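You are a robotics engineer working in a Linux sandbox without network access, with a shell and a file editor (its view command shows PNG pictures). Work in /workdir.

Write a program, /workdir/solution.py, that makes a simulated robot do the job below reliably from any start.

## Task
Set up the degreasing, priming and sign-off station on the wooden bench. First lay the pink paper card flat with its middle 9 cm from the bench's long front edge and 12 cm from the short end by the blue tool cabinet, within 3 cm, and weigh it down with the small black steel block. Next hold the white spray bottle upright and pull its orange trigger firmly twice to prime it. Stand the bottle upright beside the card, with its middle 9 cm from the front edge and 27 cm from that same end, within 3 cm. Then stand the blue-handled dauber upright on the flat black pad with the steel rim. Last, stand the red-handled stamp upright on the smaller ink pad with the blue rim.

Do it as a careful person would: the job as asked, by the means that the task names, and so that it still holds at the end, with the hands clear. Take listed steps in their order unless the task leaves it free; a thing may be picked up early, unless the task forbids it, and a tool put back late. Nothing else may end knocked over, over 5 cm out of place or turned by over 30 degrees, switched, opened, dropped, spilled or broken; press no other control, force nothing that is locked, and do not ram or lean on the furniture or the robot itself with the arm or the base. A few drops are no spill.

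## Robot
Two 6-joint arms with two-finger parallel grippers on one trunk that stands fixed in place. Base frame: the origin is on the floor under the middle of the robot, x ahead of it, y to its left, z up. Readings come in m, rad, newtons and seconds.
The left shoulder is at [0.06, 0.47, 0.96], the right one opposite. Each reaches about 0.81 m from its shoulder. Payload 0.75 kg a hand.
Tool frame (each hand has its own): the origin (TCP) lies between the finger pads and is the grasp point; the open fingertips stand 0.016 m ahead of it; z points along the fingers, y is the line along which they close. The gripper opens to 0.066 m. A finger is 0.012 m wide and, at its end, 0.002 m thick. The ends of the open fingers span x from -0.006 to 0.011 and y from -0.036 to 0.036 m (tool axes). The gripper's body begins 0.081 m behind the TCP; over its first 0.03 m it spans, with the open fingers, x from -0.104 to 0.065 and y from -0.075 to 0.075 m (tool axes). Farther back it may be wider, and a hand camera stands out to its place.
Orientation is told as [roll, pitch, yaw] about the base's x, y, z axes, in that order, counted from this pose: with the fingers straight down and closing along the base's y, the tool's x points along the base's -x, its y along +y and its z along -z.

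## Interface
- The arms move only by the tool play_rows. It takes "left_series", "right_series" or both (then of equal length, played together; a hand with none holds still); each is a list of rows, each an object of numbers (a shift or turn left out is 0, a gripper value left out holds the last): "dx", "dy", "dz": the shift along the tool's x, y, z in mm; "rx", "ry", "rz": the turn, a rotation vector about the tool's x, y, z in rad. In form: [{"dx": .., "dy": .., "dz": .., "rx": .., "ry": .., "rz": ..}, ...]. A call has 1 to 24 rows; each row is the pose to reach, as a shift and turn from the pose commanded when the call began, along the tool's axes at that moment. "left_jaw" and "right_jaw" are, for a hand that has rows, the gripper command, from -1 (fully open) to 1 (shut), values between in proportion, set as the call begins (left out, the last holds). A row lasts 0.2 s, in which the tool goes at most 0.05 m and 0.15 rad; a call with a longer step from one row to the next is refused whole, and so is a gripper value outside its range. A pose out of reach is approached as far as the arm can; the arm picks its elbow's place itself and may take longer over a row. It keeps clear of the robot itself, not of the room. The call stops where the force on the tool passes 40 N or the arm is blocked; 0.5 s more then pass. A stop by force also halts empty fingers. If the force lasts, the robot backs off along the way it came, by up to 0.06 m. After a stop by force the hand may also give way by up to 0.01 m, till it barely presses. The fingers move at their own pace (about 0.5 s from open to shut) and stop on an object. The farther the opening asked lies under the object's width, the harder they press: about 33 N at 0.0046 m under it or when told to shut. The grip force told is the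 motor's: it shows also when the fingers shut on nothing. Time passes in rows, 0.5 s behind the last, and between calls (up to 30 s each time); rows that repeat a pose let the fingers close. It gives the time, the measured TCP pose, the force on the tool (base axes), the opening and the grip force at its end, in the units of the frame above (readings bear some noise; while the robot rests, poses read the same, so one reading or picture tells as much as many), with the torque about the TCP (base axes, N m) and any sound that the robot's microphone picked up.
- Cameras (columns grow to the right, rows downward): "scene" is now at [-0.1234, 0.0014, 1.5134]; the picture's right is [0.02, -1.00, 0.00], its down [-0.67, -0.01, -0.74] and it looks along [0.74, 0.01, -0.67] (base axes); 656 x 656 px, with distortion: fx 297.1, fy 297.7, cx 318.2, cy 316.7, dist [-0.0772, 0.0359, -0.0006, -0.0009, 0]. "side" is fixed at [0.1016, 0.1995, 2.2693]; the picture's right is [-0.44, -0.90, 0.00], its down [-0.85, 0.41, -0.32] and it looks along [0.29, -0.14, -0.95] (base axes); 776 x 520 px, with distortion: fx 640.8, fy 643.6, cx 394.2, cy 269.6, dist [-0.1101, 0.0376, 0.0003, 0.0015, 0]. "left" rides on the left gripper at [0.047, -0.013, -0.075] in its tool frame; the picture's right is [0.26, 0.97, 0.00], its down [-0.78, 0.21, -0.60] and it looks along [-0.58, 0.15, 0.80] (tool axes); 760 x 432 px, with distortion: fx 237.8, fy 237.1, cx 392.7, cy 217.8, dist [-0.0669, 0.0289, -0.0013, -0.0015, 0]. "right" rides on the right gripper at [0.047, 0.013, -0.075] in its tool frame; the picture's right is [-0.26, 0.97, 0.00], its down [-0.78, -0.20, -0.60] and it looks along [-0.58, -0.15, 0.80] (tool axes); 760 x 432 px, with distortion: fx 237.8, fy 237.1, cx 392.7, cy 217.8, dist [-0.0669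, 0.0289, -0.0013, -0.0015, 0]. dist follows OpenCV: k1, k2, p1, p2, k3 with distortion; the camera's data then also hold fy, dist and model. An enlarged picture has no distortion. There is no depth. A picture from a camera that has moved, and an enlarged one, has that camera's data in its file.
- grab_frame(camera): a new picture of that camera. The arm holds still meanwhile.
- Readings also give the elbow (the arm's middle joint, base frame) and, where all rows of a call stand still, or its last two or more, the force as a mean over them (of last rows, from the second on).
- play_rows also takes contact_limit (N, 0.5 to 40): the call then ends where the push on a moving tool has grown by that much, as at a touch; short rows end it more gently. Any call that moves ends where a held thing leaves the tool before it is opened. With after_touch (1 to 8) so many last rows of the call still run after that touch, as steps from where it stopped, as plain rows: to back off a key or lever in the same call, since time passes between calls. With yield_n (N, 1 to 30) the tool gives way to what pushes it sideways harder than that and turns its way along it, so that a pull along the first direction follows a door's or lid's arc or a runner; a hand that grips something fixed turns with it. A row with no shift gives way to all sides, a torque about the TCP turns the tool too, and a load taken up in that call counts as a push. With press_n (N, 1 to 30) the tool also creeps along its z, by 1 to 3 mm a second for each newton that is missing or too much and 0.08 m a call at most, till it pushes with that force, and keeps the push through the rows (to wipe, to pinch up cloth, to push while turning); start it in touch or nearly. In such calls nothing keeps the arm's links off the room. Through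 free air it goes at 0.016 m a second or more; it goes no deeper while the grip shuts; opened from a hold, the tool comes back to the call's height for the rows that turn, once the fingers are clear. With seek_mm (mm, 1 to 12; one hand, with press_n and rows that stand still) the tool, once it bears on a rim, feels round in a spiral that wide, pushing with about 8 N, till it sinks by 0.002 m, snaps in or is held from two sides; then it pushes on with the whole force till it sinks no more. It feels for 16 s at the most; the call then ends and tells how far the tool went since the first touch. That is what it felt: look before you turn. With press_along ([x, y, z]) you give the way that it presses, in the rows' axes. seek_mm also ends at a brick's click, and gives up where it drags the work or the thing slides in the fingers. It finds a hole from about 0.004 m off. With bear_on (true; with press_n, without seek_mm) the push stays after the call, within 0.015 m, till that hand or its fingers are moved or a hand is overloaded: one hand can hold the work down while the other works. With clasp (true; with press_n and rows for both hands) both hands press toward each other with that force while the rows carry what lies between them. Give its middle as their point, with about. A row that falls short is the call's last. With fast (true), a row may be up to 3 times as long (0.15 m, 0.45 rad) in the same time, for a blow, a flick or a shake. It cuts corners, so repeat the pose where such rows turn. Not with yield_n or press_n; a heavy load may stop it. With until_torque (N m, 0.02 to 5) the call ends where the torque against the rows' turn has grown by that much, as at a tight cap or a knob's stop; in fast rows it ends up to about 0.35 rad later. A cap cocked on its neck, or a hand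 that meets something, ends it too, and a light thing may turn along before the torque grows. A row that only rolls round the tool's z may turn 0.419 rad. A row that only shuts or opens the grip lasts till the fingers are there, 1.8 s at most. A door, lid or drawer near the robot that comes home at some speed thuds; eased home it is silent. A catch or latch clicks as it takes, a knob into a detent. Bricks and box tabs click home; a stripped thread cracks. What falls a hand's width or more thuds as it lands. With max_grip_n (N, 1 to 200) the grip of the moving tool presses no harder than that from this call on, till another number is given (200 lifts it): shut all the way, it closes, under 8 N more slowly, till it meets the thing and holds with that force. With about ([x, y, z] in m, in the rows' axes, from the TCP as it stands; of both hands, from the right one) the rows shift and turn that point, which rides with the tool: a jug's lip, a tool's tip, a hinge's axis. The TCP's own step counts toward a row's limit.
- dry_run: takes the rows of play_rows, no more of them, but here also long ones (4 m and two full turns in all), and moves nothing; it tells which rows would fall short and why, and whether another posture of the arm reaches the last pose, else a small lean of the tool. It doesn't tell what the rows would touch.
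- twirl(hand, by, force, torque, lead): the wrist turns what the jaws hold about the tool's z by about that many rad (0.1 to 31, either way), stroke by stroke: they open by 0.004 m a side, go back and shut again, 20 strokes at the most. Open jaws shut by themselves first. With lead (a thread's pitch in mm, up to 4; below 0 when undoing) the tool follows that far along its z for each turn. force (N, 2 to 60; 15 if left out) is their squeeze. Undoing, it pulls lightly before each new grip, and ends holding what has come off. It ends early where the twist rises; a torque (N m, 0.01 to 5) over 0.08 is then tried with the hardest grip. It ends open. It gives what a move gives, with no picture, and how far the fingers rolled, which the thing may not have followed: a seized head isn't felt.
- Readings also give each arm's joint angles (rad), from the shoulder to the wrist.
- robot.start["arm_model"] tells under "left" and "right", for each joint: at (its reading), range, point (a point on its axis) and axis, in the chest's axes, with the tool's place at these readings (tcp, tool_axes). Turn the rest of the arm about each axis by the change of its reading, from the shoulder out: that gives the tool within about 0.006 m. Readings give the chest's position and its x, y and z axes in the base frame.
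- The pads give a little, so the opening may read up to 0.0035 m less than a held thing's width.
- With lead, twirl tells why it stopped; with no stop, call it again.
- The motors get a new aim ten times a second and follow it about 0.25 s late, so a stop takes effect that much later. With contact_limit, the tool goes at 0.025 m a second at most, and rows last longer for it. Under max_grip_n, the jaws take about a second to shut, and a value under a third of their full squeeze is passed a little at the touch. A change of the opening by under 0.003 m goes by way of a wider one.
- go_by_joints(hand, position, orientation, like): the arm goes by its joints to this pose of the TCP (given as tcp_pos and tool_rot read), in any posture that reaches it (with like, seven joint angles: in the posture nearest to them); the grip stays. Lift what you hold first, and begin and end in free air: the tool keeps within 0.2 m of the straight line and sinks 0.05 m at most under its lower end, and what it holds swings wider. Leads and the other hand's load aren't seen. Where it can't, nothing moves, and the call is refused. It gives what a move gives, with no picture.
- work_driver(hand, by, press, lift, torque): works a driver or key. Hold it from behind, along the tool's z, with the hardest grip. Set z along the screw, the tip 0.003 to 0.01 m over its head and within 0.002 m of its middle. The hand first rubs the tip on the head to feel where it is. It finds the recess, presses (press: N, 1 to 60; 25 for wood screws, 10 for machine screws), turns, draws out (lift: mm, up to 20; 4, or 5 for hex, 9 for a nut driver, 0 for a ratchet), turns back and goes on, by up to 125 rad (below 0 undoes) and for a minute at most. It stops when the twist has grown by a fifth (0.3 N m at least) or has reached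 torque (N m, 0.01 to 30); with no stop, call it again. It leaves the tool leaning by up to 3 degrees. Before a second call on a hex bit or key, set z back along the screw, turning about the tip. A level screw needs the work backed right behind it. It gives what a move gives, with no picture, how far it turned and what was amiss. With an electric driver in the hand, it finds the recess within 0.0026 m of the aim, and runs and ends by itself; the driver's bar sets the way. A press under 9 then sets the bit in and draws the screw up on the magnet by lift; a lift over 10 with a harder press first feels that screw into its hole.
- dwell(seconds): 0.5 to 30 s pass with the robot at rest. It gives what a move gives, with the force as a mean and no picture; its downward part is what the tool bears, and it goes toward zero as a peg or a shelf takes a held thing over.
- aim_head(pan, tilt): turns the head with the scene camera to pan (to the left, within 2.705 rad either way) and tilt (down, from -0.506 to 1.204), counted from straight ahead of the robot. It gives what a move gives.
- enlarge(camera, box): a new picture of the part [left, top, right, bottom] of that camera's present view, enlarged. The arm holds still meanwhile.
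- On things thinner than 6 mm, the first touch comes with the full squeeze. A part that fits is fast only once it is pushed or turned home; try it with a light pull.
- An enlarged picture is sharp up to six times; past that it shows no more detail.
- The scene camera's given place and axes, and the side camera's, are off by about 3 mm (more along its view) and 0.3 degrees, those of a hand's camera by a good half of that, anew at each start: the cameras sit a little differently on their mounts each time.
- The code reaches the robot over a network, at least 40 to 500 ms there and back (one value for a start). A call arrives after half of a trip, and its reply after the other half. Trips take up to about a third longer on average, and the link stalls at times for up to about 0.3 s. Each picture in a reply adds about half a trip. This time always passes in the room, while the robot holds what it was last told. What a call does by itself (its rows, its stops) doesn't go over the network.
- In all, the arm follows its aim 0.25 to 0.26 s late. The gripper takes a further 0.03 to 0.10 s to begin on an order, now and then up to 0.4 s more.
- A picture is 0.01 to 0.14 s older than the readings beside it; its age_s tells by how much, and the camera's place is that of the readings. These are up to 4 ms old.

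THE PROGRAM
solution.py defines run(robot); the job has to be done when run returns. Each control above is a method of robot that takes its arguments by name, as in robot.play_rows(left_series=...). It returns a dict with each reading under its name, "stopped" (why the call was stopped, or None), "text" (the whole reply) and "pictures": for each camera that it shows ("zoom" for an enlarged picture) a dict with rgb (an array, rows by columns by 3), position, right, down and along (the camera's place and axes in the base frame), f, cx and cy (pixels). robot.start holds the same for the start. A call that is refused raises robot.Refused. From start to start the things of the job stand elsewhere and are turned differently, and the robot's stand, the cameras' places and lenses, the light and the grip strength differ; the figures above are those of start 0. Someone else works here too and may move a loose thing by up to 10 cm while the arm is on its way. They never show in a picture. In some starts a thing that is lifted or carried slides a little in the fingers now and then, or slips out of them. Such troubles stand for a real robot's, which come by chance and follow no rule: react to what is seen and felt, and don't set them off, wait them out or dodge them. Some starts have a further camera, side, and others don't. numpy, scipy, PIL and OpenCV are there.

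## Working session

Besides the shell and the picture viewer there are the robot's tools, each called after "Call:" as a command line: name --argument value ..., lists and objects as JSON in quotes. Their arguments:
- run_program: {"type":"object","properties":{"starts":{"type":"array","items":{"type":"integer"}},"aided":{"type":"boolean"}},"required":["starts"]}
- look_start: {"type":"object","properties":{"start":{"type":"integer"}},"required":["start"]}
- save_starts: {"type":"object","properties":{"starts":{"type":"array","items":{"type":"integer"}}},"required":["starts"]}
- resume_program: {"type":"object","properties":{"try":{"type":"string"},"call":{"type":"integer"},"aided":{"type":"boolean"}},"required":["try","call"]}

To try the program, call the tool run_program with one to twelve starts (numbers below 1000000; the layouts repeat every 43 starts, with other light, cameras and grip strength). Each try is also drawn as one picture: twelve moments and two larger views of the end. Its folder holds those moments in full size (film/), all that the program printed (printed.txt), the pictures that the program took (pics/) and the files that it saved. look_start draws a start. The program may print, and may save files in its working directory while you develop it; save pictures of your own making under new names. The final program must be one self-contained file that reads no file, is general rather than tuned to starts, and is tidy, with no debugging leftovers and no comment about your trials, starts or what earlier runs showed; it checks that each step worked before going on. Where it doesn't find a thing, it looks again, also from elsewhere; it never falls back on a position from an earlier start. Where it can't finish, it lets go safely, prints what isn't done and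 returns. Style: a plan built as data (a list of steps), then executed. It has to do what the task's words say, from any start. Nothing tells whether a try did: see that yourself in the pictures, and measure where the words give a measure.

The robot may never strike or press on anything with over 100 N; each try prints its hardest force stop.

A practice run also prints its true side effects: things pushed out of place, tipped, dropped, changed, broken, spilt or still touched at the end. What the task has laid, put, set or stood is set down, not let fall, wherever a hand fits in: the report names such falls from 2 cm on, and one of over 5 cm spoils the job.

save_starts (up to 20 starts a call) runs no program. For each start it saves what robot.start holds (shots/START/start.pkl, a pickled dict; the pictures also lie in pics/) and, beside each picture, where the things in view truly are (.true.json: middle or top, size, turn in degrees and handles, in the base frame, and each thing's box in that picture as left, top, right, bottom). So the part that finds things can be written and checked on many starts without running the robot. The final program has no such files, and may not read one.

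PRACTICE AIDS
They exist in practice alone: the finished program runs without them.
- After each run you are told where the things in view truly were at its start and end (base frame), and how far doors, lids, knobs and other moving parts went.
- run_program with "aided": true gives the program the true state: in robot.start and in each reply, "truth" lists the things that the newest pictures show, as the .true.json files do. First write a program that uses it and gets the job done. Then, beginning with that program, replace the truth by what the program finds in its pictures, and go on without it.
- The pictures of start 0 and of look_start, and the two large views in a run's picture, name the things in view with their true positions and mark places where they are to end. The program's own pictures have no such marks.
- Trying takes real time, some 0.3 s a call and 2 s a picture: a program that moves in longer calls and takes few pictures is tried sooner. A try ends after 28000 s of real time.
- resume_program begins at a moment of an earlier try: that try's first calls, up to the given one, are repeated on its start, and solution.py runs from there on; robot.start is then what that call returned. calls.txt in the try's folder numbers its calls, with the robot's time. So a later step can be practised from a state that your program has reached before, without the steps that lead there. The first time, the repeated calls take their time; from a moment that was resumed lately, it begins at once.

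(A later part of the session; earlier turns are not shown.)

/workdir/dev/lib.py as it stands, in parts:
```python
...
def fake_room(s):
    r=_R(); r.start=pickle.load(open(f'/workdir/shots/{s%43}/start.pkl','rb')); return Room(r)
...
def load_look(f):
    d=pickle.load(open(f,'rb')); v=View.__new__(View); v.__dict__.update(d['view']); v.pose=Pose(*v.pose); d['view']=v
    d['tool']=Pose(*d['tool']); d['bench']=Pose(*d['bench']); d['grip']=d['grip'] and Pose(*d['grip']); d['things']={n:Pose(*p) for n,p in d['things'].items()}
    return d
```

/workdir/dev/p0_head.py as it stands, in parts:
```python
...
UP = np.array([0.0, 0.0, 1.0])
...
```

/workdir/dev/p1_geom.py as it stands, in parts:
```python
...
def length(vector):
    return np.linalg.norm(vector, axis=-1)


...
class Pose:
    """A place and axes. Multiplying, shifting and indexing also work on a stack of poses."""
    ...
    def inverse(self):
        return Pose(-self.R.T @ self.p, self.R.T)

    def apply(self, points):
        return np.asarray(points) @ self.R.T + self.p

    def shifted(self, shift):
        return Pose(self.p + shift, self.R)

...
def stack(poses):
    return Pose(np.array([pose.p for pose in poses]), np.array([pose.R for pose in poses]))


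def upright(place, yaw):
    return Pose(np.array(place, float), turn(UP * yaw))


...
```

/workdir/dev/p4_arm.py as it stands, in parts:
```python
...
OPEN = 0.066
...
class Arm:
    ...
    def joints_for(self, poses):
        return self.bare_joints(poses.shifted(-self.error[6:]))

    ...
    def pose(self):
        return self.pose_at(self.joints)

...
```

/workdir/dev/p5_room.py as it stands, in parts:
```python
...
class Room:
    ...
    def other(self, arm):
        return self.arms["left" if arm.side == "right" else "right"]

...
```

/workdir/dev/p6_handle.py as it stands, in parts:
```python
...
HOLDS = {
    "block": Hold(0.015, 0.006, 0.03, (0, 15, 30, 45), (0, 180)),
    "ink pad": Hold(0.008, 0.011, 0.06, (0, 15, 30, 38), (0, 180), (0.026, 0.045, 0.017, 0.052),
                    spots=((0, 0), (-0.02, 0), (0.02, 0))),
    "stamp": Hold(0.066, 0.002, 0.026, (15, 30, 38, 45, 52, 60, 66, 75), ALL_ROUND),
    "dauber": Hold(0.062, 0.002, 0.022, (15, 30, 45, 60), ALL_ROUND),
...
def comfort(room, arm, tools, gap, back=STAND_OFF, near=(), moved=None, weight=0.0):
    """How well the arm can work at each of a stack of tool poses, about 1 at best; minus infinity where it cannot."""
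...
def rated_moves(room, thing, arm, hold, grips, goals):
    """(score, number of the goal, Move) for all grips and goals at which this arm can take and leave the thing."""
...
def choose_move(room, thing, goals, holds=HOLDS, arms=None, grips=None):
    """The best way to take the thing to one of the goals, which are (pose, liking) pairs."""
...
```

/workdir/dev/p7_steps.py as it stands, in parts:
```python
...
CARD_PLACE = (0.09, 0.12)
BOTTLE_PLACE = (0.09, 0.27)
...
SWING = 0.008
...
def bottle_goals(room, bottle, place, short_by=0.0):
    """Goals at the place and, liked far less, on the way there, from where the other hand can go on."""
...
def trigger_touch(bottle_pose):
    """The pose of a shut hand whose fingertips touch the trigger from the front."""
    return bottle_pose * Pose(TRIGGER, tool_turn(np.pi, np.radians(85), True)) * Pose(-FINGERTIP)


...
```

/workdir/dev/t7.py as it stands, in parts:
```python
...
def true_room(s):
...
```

```bash
cd /workdir; sed -n 109,170p runs/053_start246/trace.txt | cut -c1-230
```

```text
[79] STEP hold the bottle upright and pull its trigger twice
[79] choose bottle left head -77 tilt 90 top True turn 0 goal [ 89.5 278.    0. ] lift 24.0 0.5
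[80] play l 1 {'left_jaw': -0.67} t 103.4 F [4.2, 1.1, 3.8] gap 0.0552 0.2  
[81] play l 12  t 106.4 F [-12.2, 5.7, -5.8] gap 0.0552 0.0  
[82] play l 11  t 109.1 F [-12.9, 13.9, -1.3] gap 0.0552 0.3  
[82]    at [437.3 -50.2 188.7] miss [ 1.3  0.3 -6.3] [ 0.6 -0.1  0.6] dq [  2.   4.   8.  13. -10. -20.] lead [  2.   5. -14.  10.  -0.  14.]
[83] look left  fix [ 0.8 -0.8 -1. ] [-0.   0.4  0. ] err [-13.  -3.   2.  51.  -9. -47.   3.   5.   4.] cam -9.3 1.0
[84]   hand bottle seen (0.8, 0.59) moved [-1.2 -0.2] -6 true [2.  2.7]
[85] play l 6  t 112.2 F [-16.1, 17.0, -0.9] gap 0.0552 0.1  
[85]    at [ 457.6 -114.   192.4] miss [ 1.  -0.3 -2.6] [ 0.5  0.3 -0. ] dq [ -1.   5.  -6. -16.  -1.  17.] lead [ 3.  1. -9. 16.  9. -2.]
[87] look left  fix [ 0.6 -0.2  0.4] [ 0.1 -0.4 -0. ] err [-14.  -5.   3.  48.  -8. -51.   3.   4.   4.] cam -9.3 0.7
[87]   hand bottle seen (0.77, 0.59) moved [-1.2 -0.1] -2 true [3.  2.6]
[88] play l 3  t 114.5 F [-16.3, 21.6, -0.3] gap 0.0552 0.1  
[88]    at [ 458.9 -146.6  195. ] miss [-1.5  0.2 -0. ] [-0.  -0.  -0.2] dq [ 0. -4.  7.  4.  4. -6.] lead [  3.   4. -16.  11.  -3.   4.]
[89] look left  fix [-0.  -0.2 -1. ] [ 0.   0.1 -0. ] err [-14.  -4.   4.  49.  -8. -52.   3.   4.   4.] cam -9.3 0.6
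[89]   hand bottle seen (0.69, 0.49) moved [-0.2 -0. ] -4 true [2.8 2.6]
[90] play l 2  t 116.3 F [-17.9, 17.6, 2.4] gap 0.0552 0.1  
[90]    at [ 463.7 -168.6  194. ] miss [-0.7 -1.2 -1. ] [ 0.1 -0.  -0. ] dq [ 2.  5. -8. -8. -1.  7.] lead [-6. -1. -8. 19.  6. -4.]
[91] play l 1 {'left_jaw': 1.0} t 117.2 F [-16.6, 15.9, 2.0] gap 0.0271 31.7  
[92] play l 6  t 119.1 F [2.9, -4.0, -6.0] gap 0.0284 32.1  
[92]    at [ 464.  -168.3  221.6] miss [0.  0.2 3.5] [-0.5 -0.5 -0. ] dq [ -0.   6. -18.   1.   0.  -1.] lead [ -4. -36.   3.  43.  -0. -13.]
[93] play l 2  t 120.1 F [-8.4, 5.9, 1.6] gap 0.0287 31.9  
[93]    at [ 475.5 -176.   210.9] miss [-3.2 -2.3 -7.1] [ 0.9  1.1 -1. ] dq [  1.  28. -46. -47.  31.  64.] lead [  1. -64.  65.  90. -40. -77.]
[94] play r 1 {'right_jaw': -1.0} t 121.5 F [-0.1, 1.9, -2.5] gap 0.0657 0.0  
[95] play r 18  t 125.7 F [-16.2, 0.8, -3.6] gap 0.0657 0.1  
[95]    at [ 479.6 -306.1  222. ] miss [-2.9  9.  -5.5] [-0.8  1.5  1.9] dq [ 23.  13.  -9. -16.   7.  21.] lead [ 7.  4. -9.  2. -2.  1.]
[96] look right  fix [-0.1  0.9  0.8] [ 0.1 -0.  -0.1] err [ -3.   1.  -0.  27.  -1. -29.   4.  -3.  -0.] cam 12.9 0.7
[97] play r 3  t 127.5 F [17.9, -1.6, 0.1] gap 0.0657 0.0  
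[97]    at [ 480.1 -279.7  226.1] miss [-0.9  0.5  1.1] [ 0.4 -0.3  0.2] dq [ 1. -0.  1.  5.  4. -6.] lead [  6. -32.   6.  -3. -14.  -2.]
[98] look right  fix [-0.2  0.  -0.1] [-0.  -0.  -0.1] err [ -3.   1.   0.  27.  -2. -30.   4.  -3.  -0.] cam 12.9 0.8
[98]   trigger moved [-0.7 -0.  -5.5] z 11.4 [(3, None, [0.91, 1.186]), (None, -0.0, None)]
[99] play r 1 {'right_jaw': 0.88} t 129.8 F [6.8, -1.5, -2.4] gap 0.0053 0.1  
[100] play r 2  t 130.7 F [-15.6, -0.9, -2.1] gap 0.0053 0.0  
[100]    at [ 484.5 -264.8  215.9] miss [ 0.5 -0.  -2.5] [-0.6  0.5  0.2] dq [  0.   5.  -6. -10.   1.  10.] lead [  6.   6. -12.  -6.  -1.   0.]
[101]   trigger moved [-0.4 -0.  -1. ] z 10.4 [(3, None, [0.911, 1.186]), (None, -0.0, None)]
[102] play r 2  t 131.8 F [-0.5, -1.5, 3.9] gap 0.0053 0.0  
[102]    at [ 484.2 -251.9  218.5] miss [ 1.2 -0.2  1.9] [ 0.4 -0.5 -0.1] dq [-1.  1. -4.  7.  0. -6.] lead [ 6.  5.  2. -3. -9. -3.]
[103]   trigger moved [1.3 0.1 1. ] z 11.3 [(2, None, [0.911, 1.186]), (None, -0.0, None)]
[104] play r 4  t 133.3 F [21.1, -14.6, -0.8] gap 0.005 0.0  {'heard': 'click'}
[104]    at [ 490.1 -217.3  211. ] miss [ 12.  -20.1   0.3] [-0.4 -0.1 -2.5] dq [-48.  -2.  -3.  -8.   1.   5.] lead [ 54. -33.  11.   6. -10.  -8.]
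[106] play r 6  t 135.2 F [-2.0, 1.2, -8.3] gap 0.0054 0.0  
[106]    at [ 482.2 -264.8  218.7] miss [-1.   0.   0.3] [-0.2  0.1  0.1] dq [ 0. -3.  1. -4.  0.  4.] lead [  0. -29.  -9.  -9.  -2.   2.]
[108] play r 2  t 136.2 F [-17.4, -0.4, -2.5] gap 0.0054 0.1  
[108]    at [ 484.5 -264.3  216.8] miss [-0.2 -0.1 -2.1] [-0.   0.3  0.1] dq [-0.  3.  2. -1.  2. -1.] lead [  6.   5. -11.  -8.  -4.   3.]
[109]   trigger moved [-0.9 -0.1  0. ] z 11.4 [(2, None, [0.912, 1.186]), (None, -0.0, None)]
[110] play r 2  t 137.3 F [-16.3, -2.0, -2.9] gap 0.0054 0.0  
[110]    at [ 484.4 -250.9  218.9] miss [0.2 0.2 0.9] [ 0.   0.2 -0.1] dq [ 0. -1. -2.  1. -1.  6.] lead [  6.   6. -10.   1. -10.  -3.]
[111]   trigger moved [-0.1 -0.   0.5] z 11.9 [(2, None, [0.912, 1.186]), (None, -0.0, None)]
[112] play r 4  t 138.8 F [14.2, -15.5, 1.1] gap 0.005 0.0  {'heard': 'click'}
[112]    at [ 492.  -216.6  209.4] miss [ 13.7 -20.   -1.9] [-0.2 -0.4 -2.9] dq [-48.   2.   1.  -1.  -5. -10.] lead [ 53. -15.   5.   2.  -6.  -1.]
[114] play r 6  t 140.7 F [-0.7, 1.4, -7.2] gap 0.0054 0.0  
[114]    at [ 483.4 -263.9  220.4] miss [-0.2  0.4  0.9] [-0.  -0.4  0.1] dq [ 1. -1. -2. -1.  0. -4.] lead [ -1. -31.  -7.  -8.  -3.   1.]
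[116] play r 3  t 141.9 F [-17.3, 2.6, -2.3] gap 0.0054 0.0  
[116]    at [ 486.4 -299.1  220.6] miss [ 0.3 -0.  -2.7] [ 0.1  0.2 -0.2] dq [-0.  2.  8.  2. -4. -6.] lead [ -1.   5. -16. -10.   1.   6.]
[117] play r 19  t 146.3 F [6.3, -0.5, 10.3] gap 0.0054 0.0  
[117]    at [ 274.8 -540.3  247.3] miss [-1.3 -1.4  2.8] [ 0.5 -0.6 -0.1] dq [-24.  -4.  -6.  18.   3. -16.] lead [ 23. -15.   6. -28. -10.  14.]
[117] DONE True {'bottle': [89.0, 271.0]}
[117] STEP stand the bottle beside the card
[117] TROUBLE the left arm cannot go straight there
[117] TROUBLE the left arm cannot go straight there
[117] TROUBLE the left arm cannot go straight there
[117] TROUBLE the left arm cannot go straight there
```

```bash
cd /workdir; sed -n 82,95p runs/053_start141/trace.txt | cut -c1-230; echo; sed -n 216,236p runs/053_start154/trace.txt | cut -c1-230; sed -n 268,285p runs/053_start154/trace.txt | cut -c1-330
```

```text
[62] STEP hold the bottle upright and pull its trigger twice
[62] choose bottle left head -66 tilt 90 top True turn 0 goal [ 90.8 278.    0. ] lift 24.0 0.5
[63] play l 1 {'left_jaw': -0.67} t 82.8 F [7.8, 4.0, 8.1] gap 0.0547 0.0  
[64] play l 13  t 86.2 F [-10.2, 5.0, -4.4] gap 0.0547 0.1  
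[65] play l 12  t 89.3 F [-6.4, 9.1, 0.6] gap 0.0547 0.1  
[65]    at [412.7  -5.3 187. ] miss [ 1.9  0.2 -4. ] [0.5 0.3 0.5] dq [-0.  5.  0.  7. -9. -7.] lead [ 2.  1. -2. 12.  3.  9.]
[66] look left  fix [-0.6  0.  -0. ] [-0.1  0.2  0.1] err [-14.  -1.  -1.  31.   2.  38.   2.   4.   2.] cam -11.6 0.6
[67]   hand bottle seen (0.94, 0.57) moved [-0.7 -0.2] 1 true [-0.1  2.9]
[67] TROUBLE the left arm cannot go straight there
[68] play l 14  t 94.1 F [13.5, -5.0, 2.1] gap 0.0547 0.1  
[69] play l 12  t 97.2 F [7.4, 0.7, 3.3] gap 0.0547 0.0  
[69]    at [274.5 540.7 247.2] miss [0.1 0.7 0.3] [-0.7  0.1  0.2] dq [-15.   4.  -4.  14.   5.  -8.] lead [  6. -13.   4. -12.   4.   3.]
[73] STEP hold the bottle upright and pull its trigger twice
[73] choose bottle left head -76 tilt 90 top True turn 0 goal [ 76.8 277.9   0. ] lift 24.0 1.0

[149] play l 1 {'left_jaw': -0.67} t 207.9 F [3.8, 1.4, 4.7] gap 0.0546 0.1  
[150] play l 12  t 210.9 F [-13.4, 5.0, -6.6] gap 0.0546 0.0  
[151] play l 12  t 214.0 F [-12.7, 13.4, -0.1] gap 0.0546 0.2  
[151]    at [443.  -60.9 188.7] miss [ 2.2 -0.3 -6.3] [ 0.3 -0.1  0.2] dq [ -1.  11.   1.  10.   1. -18.] lead [  4.   3. -12.  10.  -5.  18.]
[152] look left  fix [ 1.1  0.3 -0.4] [0.1 0.2 0.1] err [ 16.   7.   5. -83.  20.   6.   4.  -6.   5.] cam -11.6 0.6
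[153]   hand bottle seen (0.88, 0.58) moved [-2.9 -0.7] -4 true [ 2.4 -0.2]
[154] play l 6  t 217.0 F [-14.7, 18.0, -0.8] gap 0.0546 0.1  
[154]    at [ 460.8 -123.1  193.3] miss [-0.7  0.5 -1.7] [0.5 0.1 0.3] dq [ 2. -5. 10. -4. -8.  2.] lead [  2.   8. -22.   4.   4.  17.]
[156] look left  fix [-0.1 -0.8  0.8] [-0.1 -0.1 -0. ] err [ 18.   6.   5. -81.  20.   3.   4.  -6.   5.] cam -11.6 0.7
[156]   hand bottle seen (0.9, 0.59) moved [-1.7 -0.3] -3 true [2.3 1.9]
[157] play l 3  t 219.6 F [-15.2, 19.7, 0.8] gap 0.0546 0.0  
[157]    at [ 468.8 -153.5  193.9] miss [ 0.2  0.3 -1.1] [-0.   0.2 -0.3] dq [-2.  3. -3. -4.  8.  7.] lead [  4.   5. -19.   8.  -4.  10.]
[158] look left  fix [0.  0.  0.4] [-0. -0.  0.] err [ 18.   5.   5. -82.  20.   3.   4.  -6.   5.] cam -11.6 0.6
[158]   hand bottle seen (0.89, 0.5) moved [0. 0.] -3 true [2.3 1.9]
[159] play l 2  t 221.8 F [-16.8, 18.8, 2.2] gap 0.0546 0.0  
[159]    at [ 473.9 -175.7  194.9] miss [ 0.4 -1.5 -0.1] [ 0.   0.1 -0.2] dq [  0.  15. -30. -25.   4.  31.] lead [  4. -10.  10.  34.  -0. -21.]
[160] play l 1 {'left_jaw': 1.0} t 223.3 F [-13.9, 15.2, 3.7] gap 0.0274 32.8  
[161] play l 6  t 225.2 F [-18.6, 19.4, -2.9] gap 0.0274 32.7  
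[161]    at [ 471.2 -175.8  223.8] miss [-2.8  0.2  4.8] [-0.1  0.  -0.2] dq [  2. -13.  11.  -2.   1.   3.] lead [  1. -25. -14.  36.  -2. -11.]
[162] play l 3  t 226.5 F [0.6, -2.1, -3.1] gap 0.0274 32.5  
[162]    at [ 472.2 -170.9  213.9] miss [ 3.   0.1 -5.2] [ 0.1 -0.2  0.3] dq [ -2.   9.  -1.   8.  -4. -14.] lead [ -2. -34.   3.  39.   2.  -6.]
[186] play r 18  t 254.7 F [7.0, -2.8, 6.9] gap 0.0045 0.1  
[186]    at [ 270.7 -538.5  247.6] miss [-3.6 -2.5 -1.2] [ 0.7 -0.1 -0.2] dq [-34.  -8.   8.  20.   2. -25.] lead [ 32.  -9.  -0. -29.  -0.  21.]
[186] DONE True {'bottle': [90.0, 282.0]}
[186] STEP stand the bottle beside the card
[187] play l 6  t 256.0 F [-18.1, 18.9, -1.7] gap 0.0266 31.2 stopped in row 4 (left hand): the force on the tool passed its limit at 40 N (the readings are from after the stop); the commanded pose is now the measured one {'stopped in row 4 (left hand)': 'the force on the tool passed its limit at 40 N (the readings are from afte
[187]    at [ 474.5 -171.5  197.9] miss [-0.4 -2.1 14.5] [ 0.2 -0.   0.3] dq [  4.  14. -77. -96.  -5. 114.] lead [-0.  0.  0.  0. -0.  0.]
[187] TROUBLE the left arm was stopped: stopped in row 4 (left hand): the force on the tool passed its limit at 40 N (the readings are from after the stop); the commanded pose is now the measured one
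[188] play l 6  t 257.9 F [15.7, -18.8, 7.2] gap 0.0266 30.8  
[188]    at [ 472.1 -169.7  197.9] miss [-2.4  1.1 14.5] [-1.  -0.9 -0.1] dq [  2. -18.  -0.   9.  -0. -10.] lead [ -4.   9.  25. -18.  -2.   6.]
[189] play l 6  t 259.7 F [17.1, -20.3, 3.3] gap 0.0266 31.1  
[189]    at [ 471.3 -169.   198.2] miss [-0.9  0.8  0.3] [-0.1 -0.1 -0. ] dq [ -0.  -9.  18.  16.   1. -20.] lead [ -3.  -0.   6. -25.  -3.  16.]
[190] play l 1 {'left_jaw': -0.36} t 260.8 F [-0.5, -1.8, 2.2] gap 0.0446 0.1  
[191] play l 6  t 262.7 F [19.7, -21.7, -2.6] gap 0.0446 0.0  
[191]    at [ 468.5 -123.5  174.4] miss [  0.6  -0.6 -22.4] [ 1.7  0.8 -0.4] dq [-2. 21. 16. -6.  7. -7.] lead [ -1. -30.   8.  -2.  -1.   3.]
[193] play l 22  t 268.1 F [8.7, 2.4, 7.6] gap 0.0446 0.0  
[193]    at [277.8 534.7 243.4] miss [ 1.   5.  -5.8] [-1.9 -0.2  0.2] dq [-62.   7.  15.  48. -14. -47.] lead [ 61. -15.  -7. -60.  13.  50.]
[197]   head primer pad seen (0.96, 1.0) moved [ 9.1 -0.8] 0 true [ 1.3 -1. ]
```

```bash
cd /workdir; sed -n 1,40p dev/lib.py; cat dev/t40.py | head -60; ls runs/053_start246; tail -5 runs/053_start246/calls.txt | cut -c1-400
```

```text
import glob,pickle,json,sys,time
for _f in sorted(glob.glob('/workdir/dev/p[0-9]_*.py')): exec(compile(open(_f).read(),_f,'exec'))
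np.set_printoptions(suppress=True,linewidth=200,legacy="1.25")
def read_pose(r,h): return Pose(np.array(r[h+'_tcp_pos']),Rotation.from_euler('xyz',r[h+'_tool_rot']).as_matrix()@FINGERS_DOWN)

def load_pic(path):
    j=json.load(open(path+'.json')); j['rgb']=cv2.imread(path+'.png')[...,::-1].copy(); return View(j)
class _R: pass
def fake_room(s):
    r=_R(); r.start=pickle.load(open(f'/workdir/shots/{s%43}/start.pkl','rb')); return Room(r)
def overlay(v,th,pose,bench,size=220,others=()):
    s=Silhouette(v,th,pose,bench,others,slack=0.015)
    im=np.clip(s.colours[...,::-1]*300,0,255).astype(np.uint8).copy(); L=s.labels(pose)
    e=(L!=np.roll(L,1,0))|(L!=np.roll(L,1,1)); im[e]=(0,255,0); im[~s.seen]//=2; im=im[::-1,::-1]
    k=size/max(im.shape); im=cv2.resize(im,None,fx=k,fy=k); o=np.zeros((size,size,3),np.uint8); o[:im.shape[0],:im.shape[1]]=im[:size,:size]
    return o
def load_look(f):
    d=pickle.load(open(f,'rb')); v=View.__new__(View); v.__dict__.update(d['view']); v.pose=Pose(*v.pose); d['view']=v
    d['tool']=Pose(*d['tool']); d['bench']=Pose(*d['bench']); d['grip']=d['grip'] and Pose(*d['grip']); d['things']={n:Pose(*p) for n,p in d['things'].items()}
    return d
# offline planning: the thing that the hand goes for is moved at the k-th reach
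import io,contextlib
src=open('/workdir/dev/t7.py').read().split("if __name__")[0]; exec(src)
def jit(p,s=0.002,a=0.04): return upright(p.p+np.r_[rng.normal(size=2)*s,0],p.yaw+rng.normal()*a)
S={}
def nudge(room,thing):
    if S.get('to') is not None:
        thing.pose=S['to']; return True
    for _ in range(50):
        d=rng.uniform(0.04,0.1); a=rng.uniform(0,2*np.pi); g=upright([*(thing.pose.p[:2]+d*np.array([np.cos(a),np.sin(a)])),0.9],thing.pose.yaw+rng.normal()*0.1)
        pts=room.bench.inverse().apply(g.apply(thing.points))
        if pts[:,:2].min()>0.005 and pts[:,0].max()<0.325 and elbow_room(room,thing,g)>0.005 and all(thing.foot(g).spacing(o.foot())>0.005 for o in room.known(thing)):
            thing.pose=g; out.append(f'<{thing.name} to {(room.bench.inverse().apply(g.p)[:2]*1000).round()}>'); return True
def reach(room,thing):
    S['n']+=1
    if S['when']==-1 and thing.name=='stamp' and room.pulls and not S.get('did'):
        S['did']=True
        if nudge(room,room.things[rng.choice(['stamp','ink pad'])]): raise Moved('moved')
    if S['when']==-2 and thing.name=='dauber' and room.pulls and not S.get('did'):
        S['did']=True
        if nudge(room,room.things[rng.choice(['dauber','primer pad'])]): raise Moved('moved')
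    if S['n']==S['when'] and nudge(room,thing): raise Moved('moved')
def _home(thing):
    unmoved = length(thing.pose.p - thing.first_seen.p) < NOTABLE_SHIFT
    thing.home = thing.home or (thing.pose if unmoved else thing.first_seen)
def shift(room,thing,m):
    reach(room,thing); say(room,thing,m); (globals().get('note_home') or _home)(thing); thing.pose=jit(m.goal)
def drag(room,thing,m):
    reach(room,thing); out.append('DRAG'); say(room,thing,m)
    if 'note_home' in globals(): note_home(thing)
    thing.pose=jit(m.goal)
def carry(room,thing,m,**k):
    shift(room,thing,m); room.pulls=2; raise Moved('primed')
def pick_up(room,thing,m): pass
def clear_hands(room): pass
def trial(s,seed,when,to=None,show=True):
    global rng,out
    rng=np.random.default_rng(1000*seed+s); room=true_room(s); out=[]; t0=time.time(); room.take_stock=lambda:None
    for t in room.things.values(): t.pose=t.first_seen=jit(t.pose)
    S.update(did=False,n=0,when=when or rng.integers(1,8),to=to); buf=io.StringIO()
    try:
        with contextlib.redirect_stdout(buf): carry_out_plan(room)
    except Trouble as e: pass
    bad=[st.names[0] for st in PLAN if not is_done(room,st)]
    T=room.things; ov=T['ink pad'].foot().spacing(T['card'].foot())
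    if show: print('BAD' if bad else 'ok ',s,seed,S['when'],f'{time.time()-t0:.0f}s',' | '.join(out),bad or '',dict(room.setbacks) or '',f'overlap {-ov*1000:.0f}' if ov<-0.003 else '',flush=True)
    return room
if __name__=='__main__':
    seeds=range(*map(int,sys.argv[1].split(':'))); when=int(sys.argv[2])
    for seed in seeds:
        for s in map(int,sys.argv[3:]) if len(sys.argv)>3 else range(43): trial(s,seed,when)
calls.txt
film
film.png
look011.pkl
look013.pkl
look017.pkl
look019.pkl
look027.pkl
look029.pkl
look031.pkl
look059.pkl
look063.pkl
look065.pkl
look083.pkl
look087.pkl
look089.pkl
look096.pkl
look098.pkl
pics
printed.txt
solution.py
trace.txt
113 138.9 s grab_frame
114 140.7 s play_rows
115 140.7 s grab_frame
116 141.9 s play_rows
117 146.3 s play_rows
```

```bash
cd /workdir; cat > dev/t52.py <<'E'
exec(open('/workdir/dev/lib.py').read())
room=fake_room(246); arm=room.arms['left']
d=load_look('runs/053_start246/look089.pkl'); T=d['tool']
print(T.p, np.degrees(arm.joints_for(T)), arm.joints_for(T))
for p in ([463.7,-168.6,194],[475.5,-176,210.9],[475.5,-176,195],[475.5,-176,185]):
    P=Pose(np.array(p)/1000+[0,0,.9]-[.003,.004,.004],T.R); print(p,arm.joints_for(P).round(3))
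print(arm.LOW, arm.HIGH, arm.crook, arm.upper, arm.fore)
m=room.link.readings['arm_model']['left']; print(m['range'])
E
python3 dev/t52.py
```

```text
[ 0.45893966 -0.14678482  1.0939877 ] [[49.04866289 46.13949285 49.74249521 99.58743017 31.50125706 78.85257685]] [[0.85606066 0.80528607 0.86817032 1.73812855 0.54980065 1.37623709]]
[463.7, -168.6, 194] [[0.883 0.936 0.634 1.568 0.514 1.575]]
[475.5, -176, 210.9] [[0.876 1.131 0.196 1.171 0.572 2.037]]
[475.5, -176, 195] [[0.876 1.089 0.331 1.314 0.541 1.869]]
[475.5, -176, 185] [[0.876 1.066 0.41  1.407 0.53  1.761]]
[-0.9  -0.75  0.5  -2.6   0.22 -2.96] [1.7  1.15 2.4  2.6  1.85 2.96] -0.19576216668971447 0.3058855504923369 0.3000731410839697
[[-3.05433, 3.05433], [-1.81514, 1.22173], [0.0, 0.0], [0.03491, 3.10669], [-3.05433, 3.05433], [-1.8326, 2.19911], [-3.05433, 3.05433]]
```

```bash
cd /workdir; grep -n "STEP hold" runs/026_start124/trace.txt; n=$(grep -n "STEP hold" runs/026_start124/trace.txt | head -1 | cut -d: -f1); sed -n "$n,+75p" runs/026_start124/trace.txt | grep -v "look\|hand bottle" | sed -E 's/ dq \[.*lead/ L/' | cut -c1-170
```

```text
216:[109] STEP hold the bottle upright and pull its trigger twice
[109] STEP hold the bottle upright and pull its trigger twice
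[109] choose bottle left head -61 tilt 90 top True turn 0 goal [ 90.2 278.    0. ] lift 24.0 0.3
[110] play r 16  t 174.1 F [12.6, 2.2, 4.4] gap 0.0582 0.0  
[111] play r 14  t 177.6 F [7.6, 0.2, 7.1] gap 0.0582 0.1  
[111]    at [ 275.8 -535.8  254.6] miss [-2.  -1.8 -1.4] [ 0.3  0.5 -0.7] L [ 28. -13.   5. -24.  -2.  24.]
[112] play l 1 {'left_jaw': -0.67} t 178.6 F [-1.3, -1.4, -2.0] gap 0.055 0.0  
[114] play l 22  t 183.9 F [2.3, 0.7, 4.1] gap 0.055 0.0  
[114]    at [498.9 331.7 179.6] miss [ -2.  -14.5   0.4] [-1.4  0.4 -2.2] L [ 13.  12.  -1.   2. -17.  -2.]
[116] play l 6  t 187.1 F [-12.0, 6.7, 0.4] gap 0.055 0.0  
[116]    at [444.  152.3 195.7] miss [-0.9 -0.2  2.5] [ 0.2 -0.1 -0.1] L [ 12.  20. -14.  13.  -2. -21.]
[119] play l 7  t 190.0 F [-10.9, 10.1, -0.4] gap 0.055 0.0  
[119]    at [479.8  80.2 189. ] miss [-0.5 -2.7 -2. ] [-0.   0.2  0.1] L [  5.  14. -12.   1.  -7.  -4.]
[122] play l 3  t 192.1 F [-11.3, 11.7, -0.3] gap 0.055 0.0  
[122]    at [494.9  53.8 189.6] miss [-0.5 -0.7 -1.4] [ 0.2 -0.  -0.1] L [  4.  12. -13.  -6.  -7.  -4.]
[124] play l 2  t 193.9 F [-7.7, 7.5, 3.3] gap 0.055 0.0  
[124]    at [505.8  36.7 191.3] miss [0.5 0.7 0.3] [ 0.1 -0.1  0.1] L [  6.  13. -13.  -4.  -5.  -4.]
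[125] play l 1 {'left_jaw': 1.0} t 194.9 F [-7.8, 6.6, 1.1] gap 0.0271 22.8  
[126] play l 6  t 196.8 F [-10.3, 10.5, -9.5] gap 0.0279 23.1  
[126]    at [514.1  27.5 212.2] miss [ 0.  -3.  -3.3] [ 0.3  0.1 -0.5] L [  3. -18. -18.  19.   9. -19.]
[127] play l 6  t 198.6 F [-14.9, 19.6, -5.6] gap 0.0247 23.3  
[127]    at [526.6 -62.8 222. ] miss [-0.5  1.8  6.5] [-0.5 -0.4 -0.1] L [  6.  -8. -20.  15.   4. -16.]
[128] play r 1 {'right_jaw': -1.0} t 199.7 F [4.4, -2.8, 6.4] gap 0.066 0.1  
[129] play r 19  t 204.1 F [-15.9, -4.4, -3.3] gap 0.066 0.1  
[129]    at [ 520.9 -189.3  236.7] miss [-5.4 11.8 -7.9] [-1.4  1.   1.6] L [  7.   7. -10.  -0.  -9.   5.]
[131] play r 3  t 206.0 F [-15.8, -4.2, -2.3] gap 0.066 0.2  
[131]    at [ 527.2 -165.6  240.7] miss [ 0.3  0.7 -0.5] [-0.   0.5 -0.1] L [  6.   6. -10.  -1.  -6.  -2.]
[132]   trigger moved [-2.4  0.  -7.5] z 23.0 [(1, None, [0.919, 1.192]), (None, -0.0, None)]
[133] play r 1 {'right_jaw': 0.88} t 208.0 F [-14.3, -4.2, -2.0] gap 0.0038 0.1  
[134] play r 2  t 209.1 F [-14.7, -5.7, -1.1] gap 0.0038 0.1  
[134]    at [ 525.8 -152.   232.1] miss [-0.6 -0.7 -0.2] [-0.1 -0.3 -0.1] L [  6.  10. -12.   0.  -4.  -5.]
[135]   trigger moved [0.  0.  0.5] z 23.5 [(1, None, [0.919, 1.191]), (None, -0.0, None)]
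[136] play r 2  t 210.2 F [-16.3, -7.0, -3.2] gap 0.0038 0.1  
[136]    at [ 526.9 -138.1  231.2] miss [ 0.5  0.2 -0.3] [0.  0.  0.1] L [ 6.  6. -6.  1. -6.  2.]
[137]   trigger moved [ 0.   0.  -0.5] z 23.0 [(1, None, [0.919, 1.191]), (None, -0.0, None)]
[138] play r 4  t 211.8 F [-14.2, -21.6, -0.1] gap 0.0037 0.0  {'heard': 'click'}
[138]    at [ 543.2 -107.6  226.5] miss [ 17.  -24.    3.7] [ 0.4 -0.1 -2.8] L [ 56.  13. -10.  -4.  -9.   3.]
[139] play r 6  t 213.6 F [19.0, 6.6, -0.6] gap 0.0039 0.2  
[139]    at [ 525.  -152.7  234.1] miss [-1.4 -1.4  1.8] [ 0.1 -0.5  0. ] L [  2. -32.   2. -10.  -0.   2.]
[140] play r 2  t 214.6 F [-17.7, -4.4, -2.2] gap 0.0039 0.1  
[140]    at [ 528.3 -150.1  228.2] miss [ 0.1  1.  -2.9] [-0.1  0.5  0.4] L [ 7.  5. -8. -8. -6.  4.]
[141] play r 2  t 215.6 F [19.9, 4.6, 0.3] gap 0.0039 0.0  
[141]    at [ 529.  -151.8  234.3] miss [ 0.8 -0.7  3.2] [ 0.1 -0.6 -0.3] L [  2. -36.  10.   1.  -9.  -1.]
[142] play r 2  t 216.6 F [2.4, 0.1, 2.5] gap 0.0039 0.0  
[142]    at [ 526.6 -150.1  232. ] miss [-1.6  1.   1. ] [-0.2  0.4  0. ] L [ 5. -4.  8. -6.  0. -3.]
[143]   trigger moved [-0.4 -0.  -0.5] z 21.5 [(1, None, [0.917, 1.19]), (None, -0.0, None)]
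[144] play r 2  t 217.8 F [-16.6, -5.4, -2.2] gap 0.0039 0.1  
[144]    at [ 530.4 -137.3  226.4] miss [ 2.   0.9 -3. ] [ 0.1  0.2 -0.2] L [ 4.  7. -7.  0. -3. -8.]
[145] play r 2  t 218.8 F [10.5, 3.8, -4.0] gap 0.0039 0.1  
[145]    at [ 527.7 -139.6  230.5] miss [-0.7 -1.5  1.2] [-0.3  0.1  0.3] L [  1. -36.   7.  -2.  -1.  -7.]
[146]   trigger moved [0. 0. 0.] z 21.5 [(1, None, [0.917, 1.19]), (None, -0.0, None)]
[147] play r 4  t 220.4 F [-14.6, -22.9, 0.9] gap 0.0036 0.0  {'heard': 'click'}
[147]    at [ 545.5 -106.3  226.6] miss [ 18.  -22.9   5.4] [ 0.7 -0.2 -3. ] L [55. 15. -3. -4. -6. -5.]
[148] play r 6  t 222.2 F [19.9, 6.4, 0.0] gap 0.0041 0.0  
[148]    at [ 528.  -150.9  230.4] miss [-0.6  0.2 -0.1] [ 0.2 -0.5 -0.1] L [  0. -33.   5.  -8.   2.  -1.]
[149] play r 3  t 223.6 F [12.6, 3.7, -2.0] gap 0.0041 0.0  
[149]    at [ 530.4 -186.   232.9] miss [ 0.1 -0.3  0.2] [-0.1  0.2  0. ] L [  1. -32.   7.  -5.   0.   1.]
[150] play r 19  t 228.2 F [7.6, -2.0, 8.1] gap 0.0041 0.0  
[150]    at [ 271.4 -533.9  253.4] miss [-2.6 -1.2 -2.8] [ 0.9 -0.2  0.4] L [ 34.  -4.  -7. -32.   4.  25.]
[150] DONE True {'bottle': [90.0, 280.0]}
[150] STEP stand the bottle beside the card
[151] play l 6  t 230.0 F [7.9, -9.0, 10.2] gap 0.0251 22.7  
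[151]    at [528.5 -62.2 202.6] miss [-1.   3.3  8.6] [-1.3 -0.4 -0.1] L [ 4. 17. 15. -8. -7. -6.]
[152] play l 1 {'left_jaw': -0.36} t 231.0 F [0.8, -0.3, 3.7] gap 0.045 0.0  
[153] play l 6  t 232.8 F [14.1, -15.8, -2.4] gap 0.045 0.0  
[153]    at [504.5 -18.8 191.9] miss [-2.1  4.4  0.4] [ 0.  -0.   0.5] L [ -2. -27.   1.  -1.   8.  -3.]
[154]   head bottle seen (0.91, 0.69) moved [-5.8  8.9] -2 true [5. 7.]
[154] DONE True {'bottle': [84.0, 287.0]}
```

```bash
cd /workdir; cat dev/t7.py | head -50
```

```text
# offline planning test on true layouts
exec(open('/workdir/dev/lib.py').read())
NM={'index card':'card','setting block':'block','spray bottle':'bottle','primer dauber':'dauber','rubber stamp':'stamp','ink pad':'ink pad','primer pad':'primer pad'}
def true_room(s):
    room=fake_room(s); tr={}
    for f in glob.glob(f'/workdir/shots/{s}/pics/*.true.json'):
        j=json.load(open(f))
        for t in (j if isinstance(j,list) else j['things']): tr[t['name']]=t
    top=tr['fitting bench top']; c=top.get('top') or top.get('centre')
    room.bench=upright([c[0]-0.35,c[1]-1.2,0.9],0)
    room.fixed+=[(n,Block.spanning(room.bench,*r)) for n,r in FURNISHINGS.items()]
    for k,n in NM.items():
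        t=tr[k]; yaw=np.radians(t['yaw']); p=np.r_[t['centre'][:2],0.9]
        if n=='bottle': yaw-=np.pi; p[1]+=0.0025
        room.things[n].pose=room.things[n].first_seen=upright(p,yaw)
    for arm in room.arms.values():
        P=arm.bare_pose(arm.REST)
        room.link.readings={**room.link.readings,arm.side+'_tcp_pos':P.p,arm.side+'_tool_rot':Rotation.from_matrix(P.R@FINGERS_DOWN).as_euler('xyz')}
    return room
def say(room,thing,m):
    z=(thing.pose*m.grip).R; g=room.bench.inverse().apply(m.goal.p)*1000
    lift=(m.way.p[-1,2]-m.goal.p[2])*1000; path=path_along(room,thing,m,m.way)
    out.append(f"{thing.name[:4]} {m.arm.side[0]} h{np.degrees(np.arctan2(z[1,2],z[0,2])):.0f} t{np.degrees(np.arccos(min(1,-z[2,2]))):.0f}{'T' if z[2,0]>0 else 'b'} ({g[0]:.0f},{g[1]:.0f})"+(f" L{lift:.0f}" if lift>27 else '')+(f" n{len(m.way.p)}" if len(m.way.p)>45 else ''))
class Planned(Exception): pass
def shift(room,thing,m):
    say(room,thing,m); thing.home=thing.home or thing.pose; thing.pose=m.goal
def carry(room,thing,m,**k):
    shift(room,thing,m); raise Planned
def drag(room,thing,m): shift(room,thing,m)
if __name__=='__main__':
  for s in map(int,sys.argv[1:]) if len(sys.argv)>1 else range(43):
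    room=true_room(s); out=[]; t0=time.time()
    for step in PLAN:
        things=[room.things[n] for n in step.names]
        try:
            for _ in range(3):
                if is_done(room,step): break
                try: step.do(room,*things,*step.details)
                except Planned: room.pulls=2*(step.do is prime or room.pulls>0)
            else: out.append('NOT DONE '+step.names[0])
        except Trouble as e: out.append('TROUBLE '+str(e))
        if step.do is put_back and things[0].foot().spacing(room.things['card'].foot())<0.003: out.append(f"overlap {things[0].foot().spacing(room.things['card'].foot())*1000:.0f}")
        room.finished.append(things[0])
    print(s,f'{time.time()-t0:.0f}s',' | '.join(out),flush=True)
```

```bash
cd /workdir; cat > dev/t53.py <<'E'
# slant statistics: best score per slant for the priming move (other things at their final places where relevant)
src=open('/workdir/dev/t7.py').read().split("if __name__")[0]; exec(src)
H=float(sys.argv[1]); HOLDS['bottle'].height=H
for s in range(43):
    room=true_room(s); bottle=room.things['bottle']
    for n in 'card','block': room.things[n].pose=upright(room.bench.apply([*CARD_PLACE,0]),room.things[n].pose.yaw)
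    goals=bottle_goals(room,bottle,BOTTLE_PLACE,SWING)
    touches=trigger_touch(stack([g for g,_ in goals]).shifted(UP*0.02))
    holder=min(room.arms.values(),key=lambda arm:arm.shoulder@bottle.pose.R[:,0])
    eases=comfort(room,room.other(holder),touches,OPEN,moved=bottle)
    goals=[(g,l+e) for (g,l),e in zip(goals,eases) if np.isfinite(e)]
    row=[]
    for hs in (-30,),(-20,),(-10,),(0,),(10,),(20,),(30,):
        hold=replace(HOLDS['bottle'],headings=hs)
        try:
            m=choose_move(room,bottle,goals,{'bottle':hold},arms=[holder])
            sc=[c[0] for c in rated_moves(room,bottle,holder,hold,m.grip[None],[g for g in goals if length(g[0].p-m.goal.p)<1e-6 and abs(g[0].yaw-m.goal.yaw)<1e-6])]
            g=room.bench.inverse().apply(m.goal.p); row.append('%5.2f%s'%(max(sc),'*' if abs(g[1]-.278)>0.02 else ' '))
        except NoWay: row.append('  --  ')
    print(s,holder.side[0],(room.bench.inverse().apply(bottle.pose.p)[:2]*1000).round(),round(np.degrees(bottle.pose.yaw)),*row,flush=True)
E
time python3 dev/t53.py 0.2
```

```text
0 l [ 38. 408.] -90  1.19   2.14   2.33   2.56   2.52   2.49   2.17 
1 l [ 40. 428.] -90  0.35*  1.37*  1.85   1.96   2.25   2.32   1.80 
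2 l [ 66. 428.] -90   --    2.19   2.31   2.43   2.40   2.42   2.25 
3 l [ 35. 340.] -90  0.75   2.17   2.34   2.57   2.53   2.48    --  
4 l [119. 382.] -90   --     --   -0.36   1.40   2.33   2.39   2.44 
5 l [ 38. 471.] -90 -1.11*  0.68*  1.25*  1.40*  1.38*  1.45   1.41 
6 l [118. 403.] -90   --    1.05   2.39   2.57   2.54   2.55   2.54 
7 l [105. 354.] -90   --    0.26   1.90   2.57   2.54   2.56   2.32 
8 l [ 42. 370.] -90   --     --     --   -1.53* -0.14*  0.73*  0.89*
9 l [ 47. 429.] -90 -1.12*  0.62*  1.31*  1.38*  1.35*  1.39*   --  
10 l [ 79. 352.] -90   --    1.14   2.33   2.57   2.53   2.55   2.09 
11 l [ 72. 383.] -90   --   -0.62   1.32   2.06   2.33   2.38   2.38 
12 l [ 60. 359.] -90   --    0.64   1.82   2.12   2.27   2.34    --  
13 l [ 80. 432.] -90   --   -0.46*  0.92*  1.38*  1.36*  1.42*  0.86*
14 l [ 56. 340.] -90 -0.25   1.47   2.34   2.57   2.54   2.55   2.03 
15 l [ 75. 343.] -90   --     --     --    0.43   1.29   1.50*  1.39 
16 l [ 30. 414.] -90  1.22   2.13   2.32   2.55   2.52   2.43   2.17 
17 l [116. 372.] -90   --    2.12   2.41   2.57   2.54   2.44   2.27 
18 l [101. 386.] -90   --     --   -0.94*  0.63*  1.32*  1.39*   --  
19 l [ 90. 344.] -90   --    0.67   2.07   2.57   2.54   2.56   2.22 
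20 l [ 33. 290.] -90 -1.15   1.22   2.34   2.58   2.54   2.41    --  
21 l [ 50. 399.] -90  1.06   2.15   2.33   2.56   2.53   2.54   2.16 
22 l [ 94. 362.] -90   --     --     --    0.37   1.25   1.47   1.43 
23 l [ 83. 346.] -90  0.83   2.41   2.53   2.57   2.54   2.49    --  
24 l [ 69. 326.] -90   --   -0.07   1.63   2.49   2.53   2.55   2.43 
25 l [ 76. 357.] -90   --     --   -0.66*  0.69*  1.41*  1.38*   --  
26 l [ 88. 388.] -90 -1.36   1.28   2.33   2.56   2.53   2.54   2.32 
27 l [ 36. 362.] -90  1.03   2.17   2.33   2.56   2.53   2.52   2.06 
28 l [ 63. 410.] -90  1.99   2.41   2.53   2.43   2.39   2.39   2.12 
29 l [ 96. 384.] -90   --     --    0.65   1.91   2.33   2.39   2.43 
30 l [ 40. 324.] -90  1.89   2.42   2.54   2.57   2.53   2.25    --  
31 l [ 24. 366.] -90   --   -0.10*  1.17*  1.41*  1.44*  1.21*   --  
32 l [ 68. 404.] -90  0.56   2.12   2.33   2.56   2.53   2.54   2.27 
33 l [100. 324.] -90 -0.66   1.60   2.42   2.58   2.55   2.53    --  
34 l [ 31. 318.] -90  0.19   1.78   2.34   2.57   2.54   2.44    --  
35 l [ 87. 342.] -90   --    0.70   2.08   2.57   2.54   2.55   2.20 
36 l [ 59. 440.] -90  1.96   2.37   2.52   2.56   2.44   2.30   2.11 
37 l [ 87. 386.] -90   --     --   -1.17*  0.63*  1.40*  1.47   1.43 
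38 l [ 75. 378.] -90   --   -0.85   0.91   2.06   2.33   2.38   2.39 
39 l [ 54. 369.] -90 -1.54*  0.33   1.57   2.12   2.26   2.33    --  
40 l [ 47. 353.] -90  2.26   2.55   2.54   2.57   2.48   2.36   2.13 
41 l [101. 321.] -90 -0.78   1.51   2.42   2.58   2.55   2.54    --  
42 l [ 84. 422.] -90  1.68   2.39   2.53   2.56   2.53   2.44   2.18 
real	2m33.134s
user	2m32.911s
sys	0m0.313s
```

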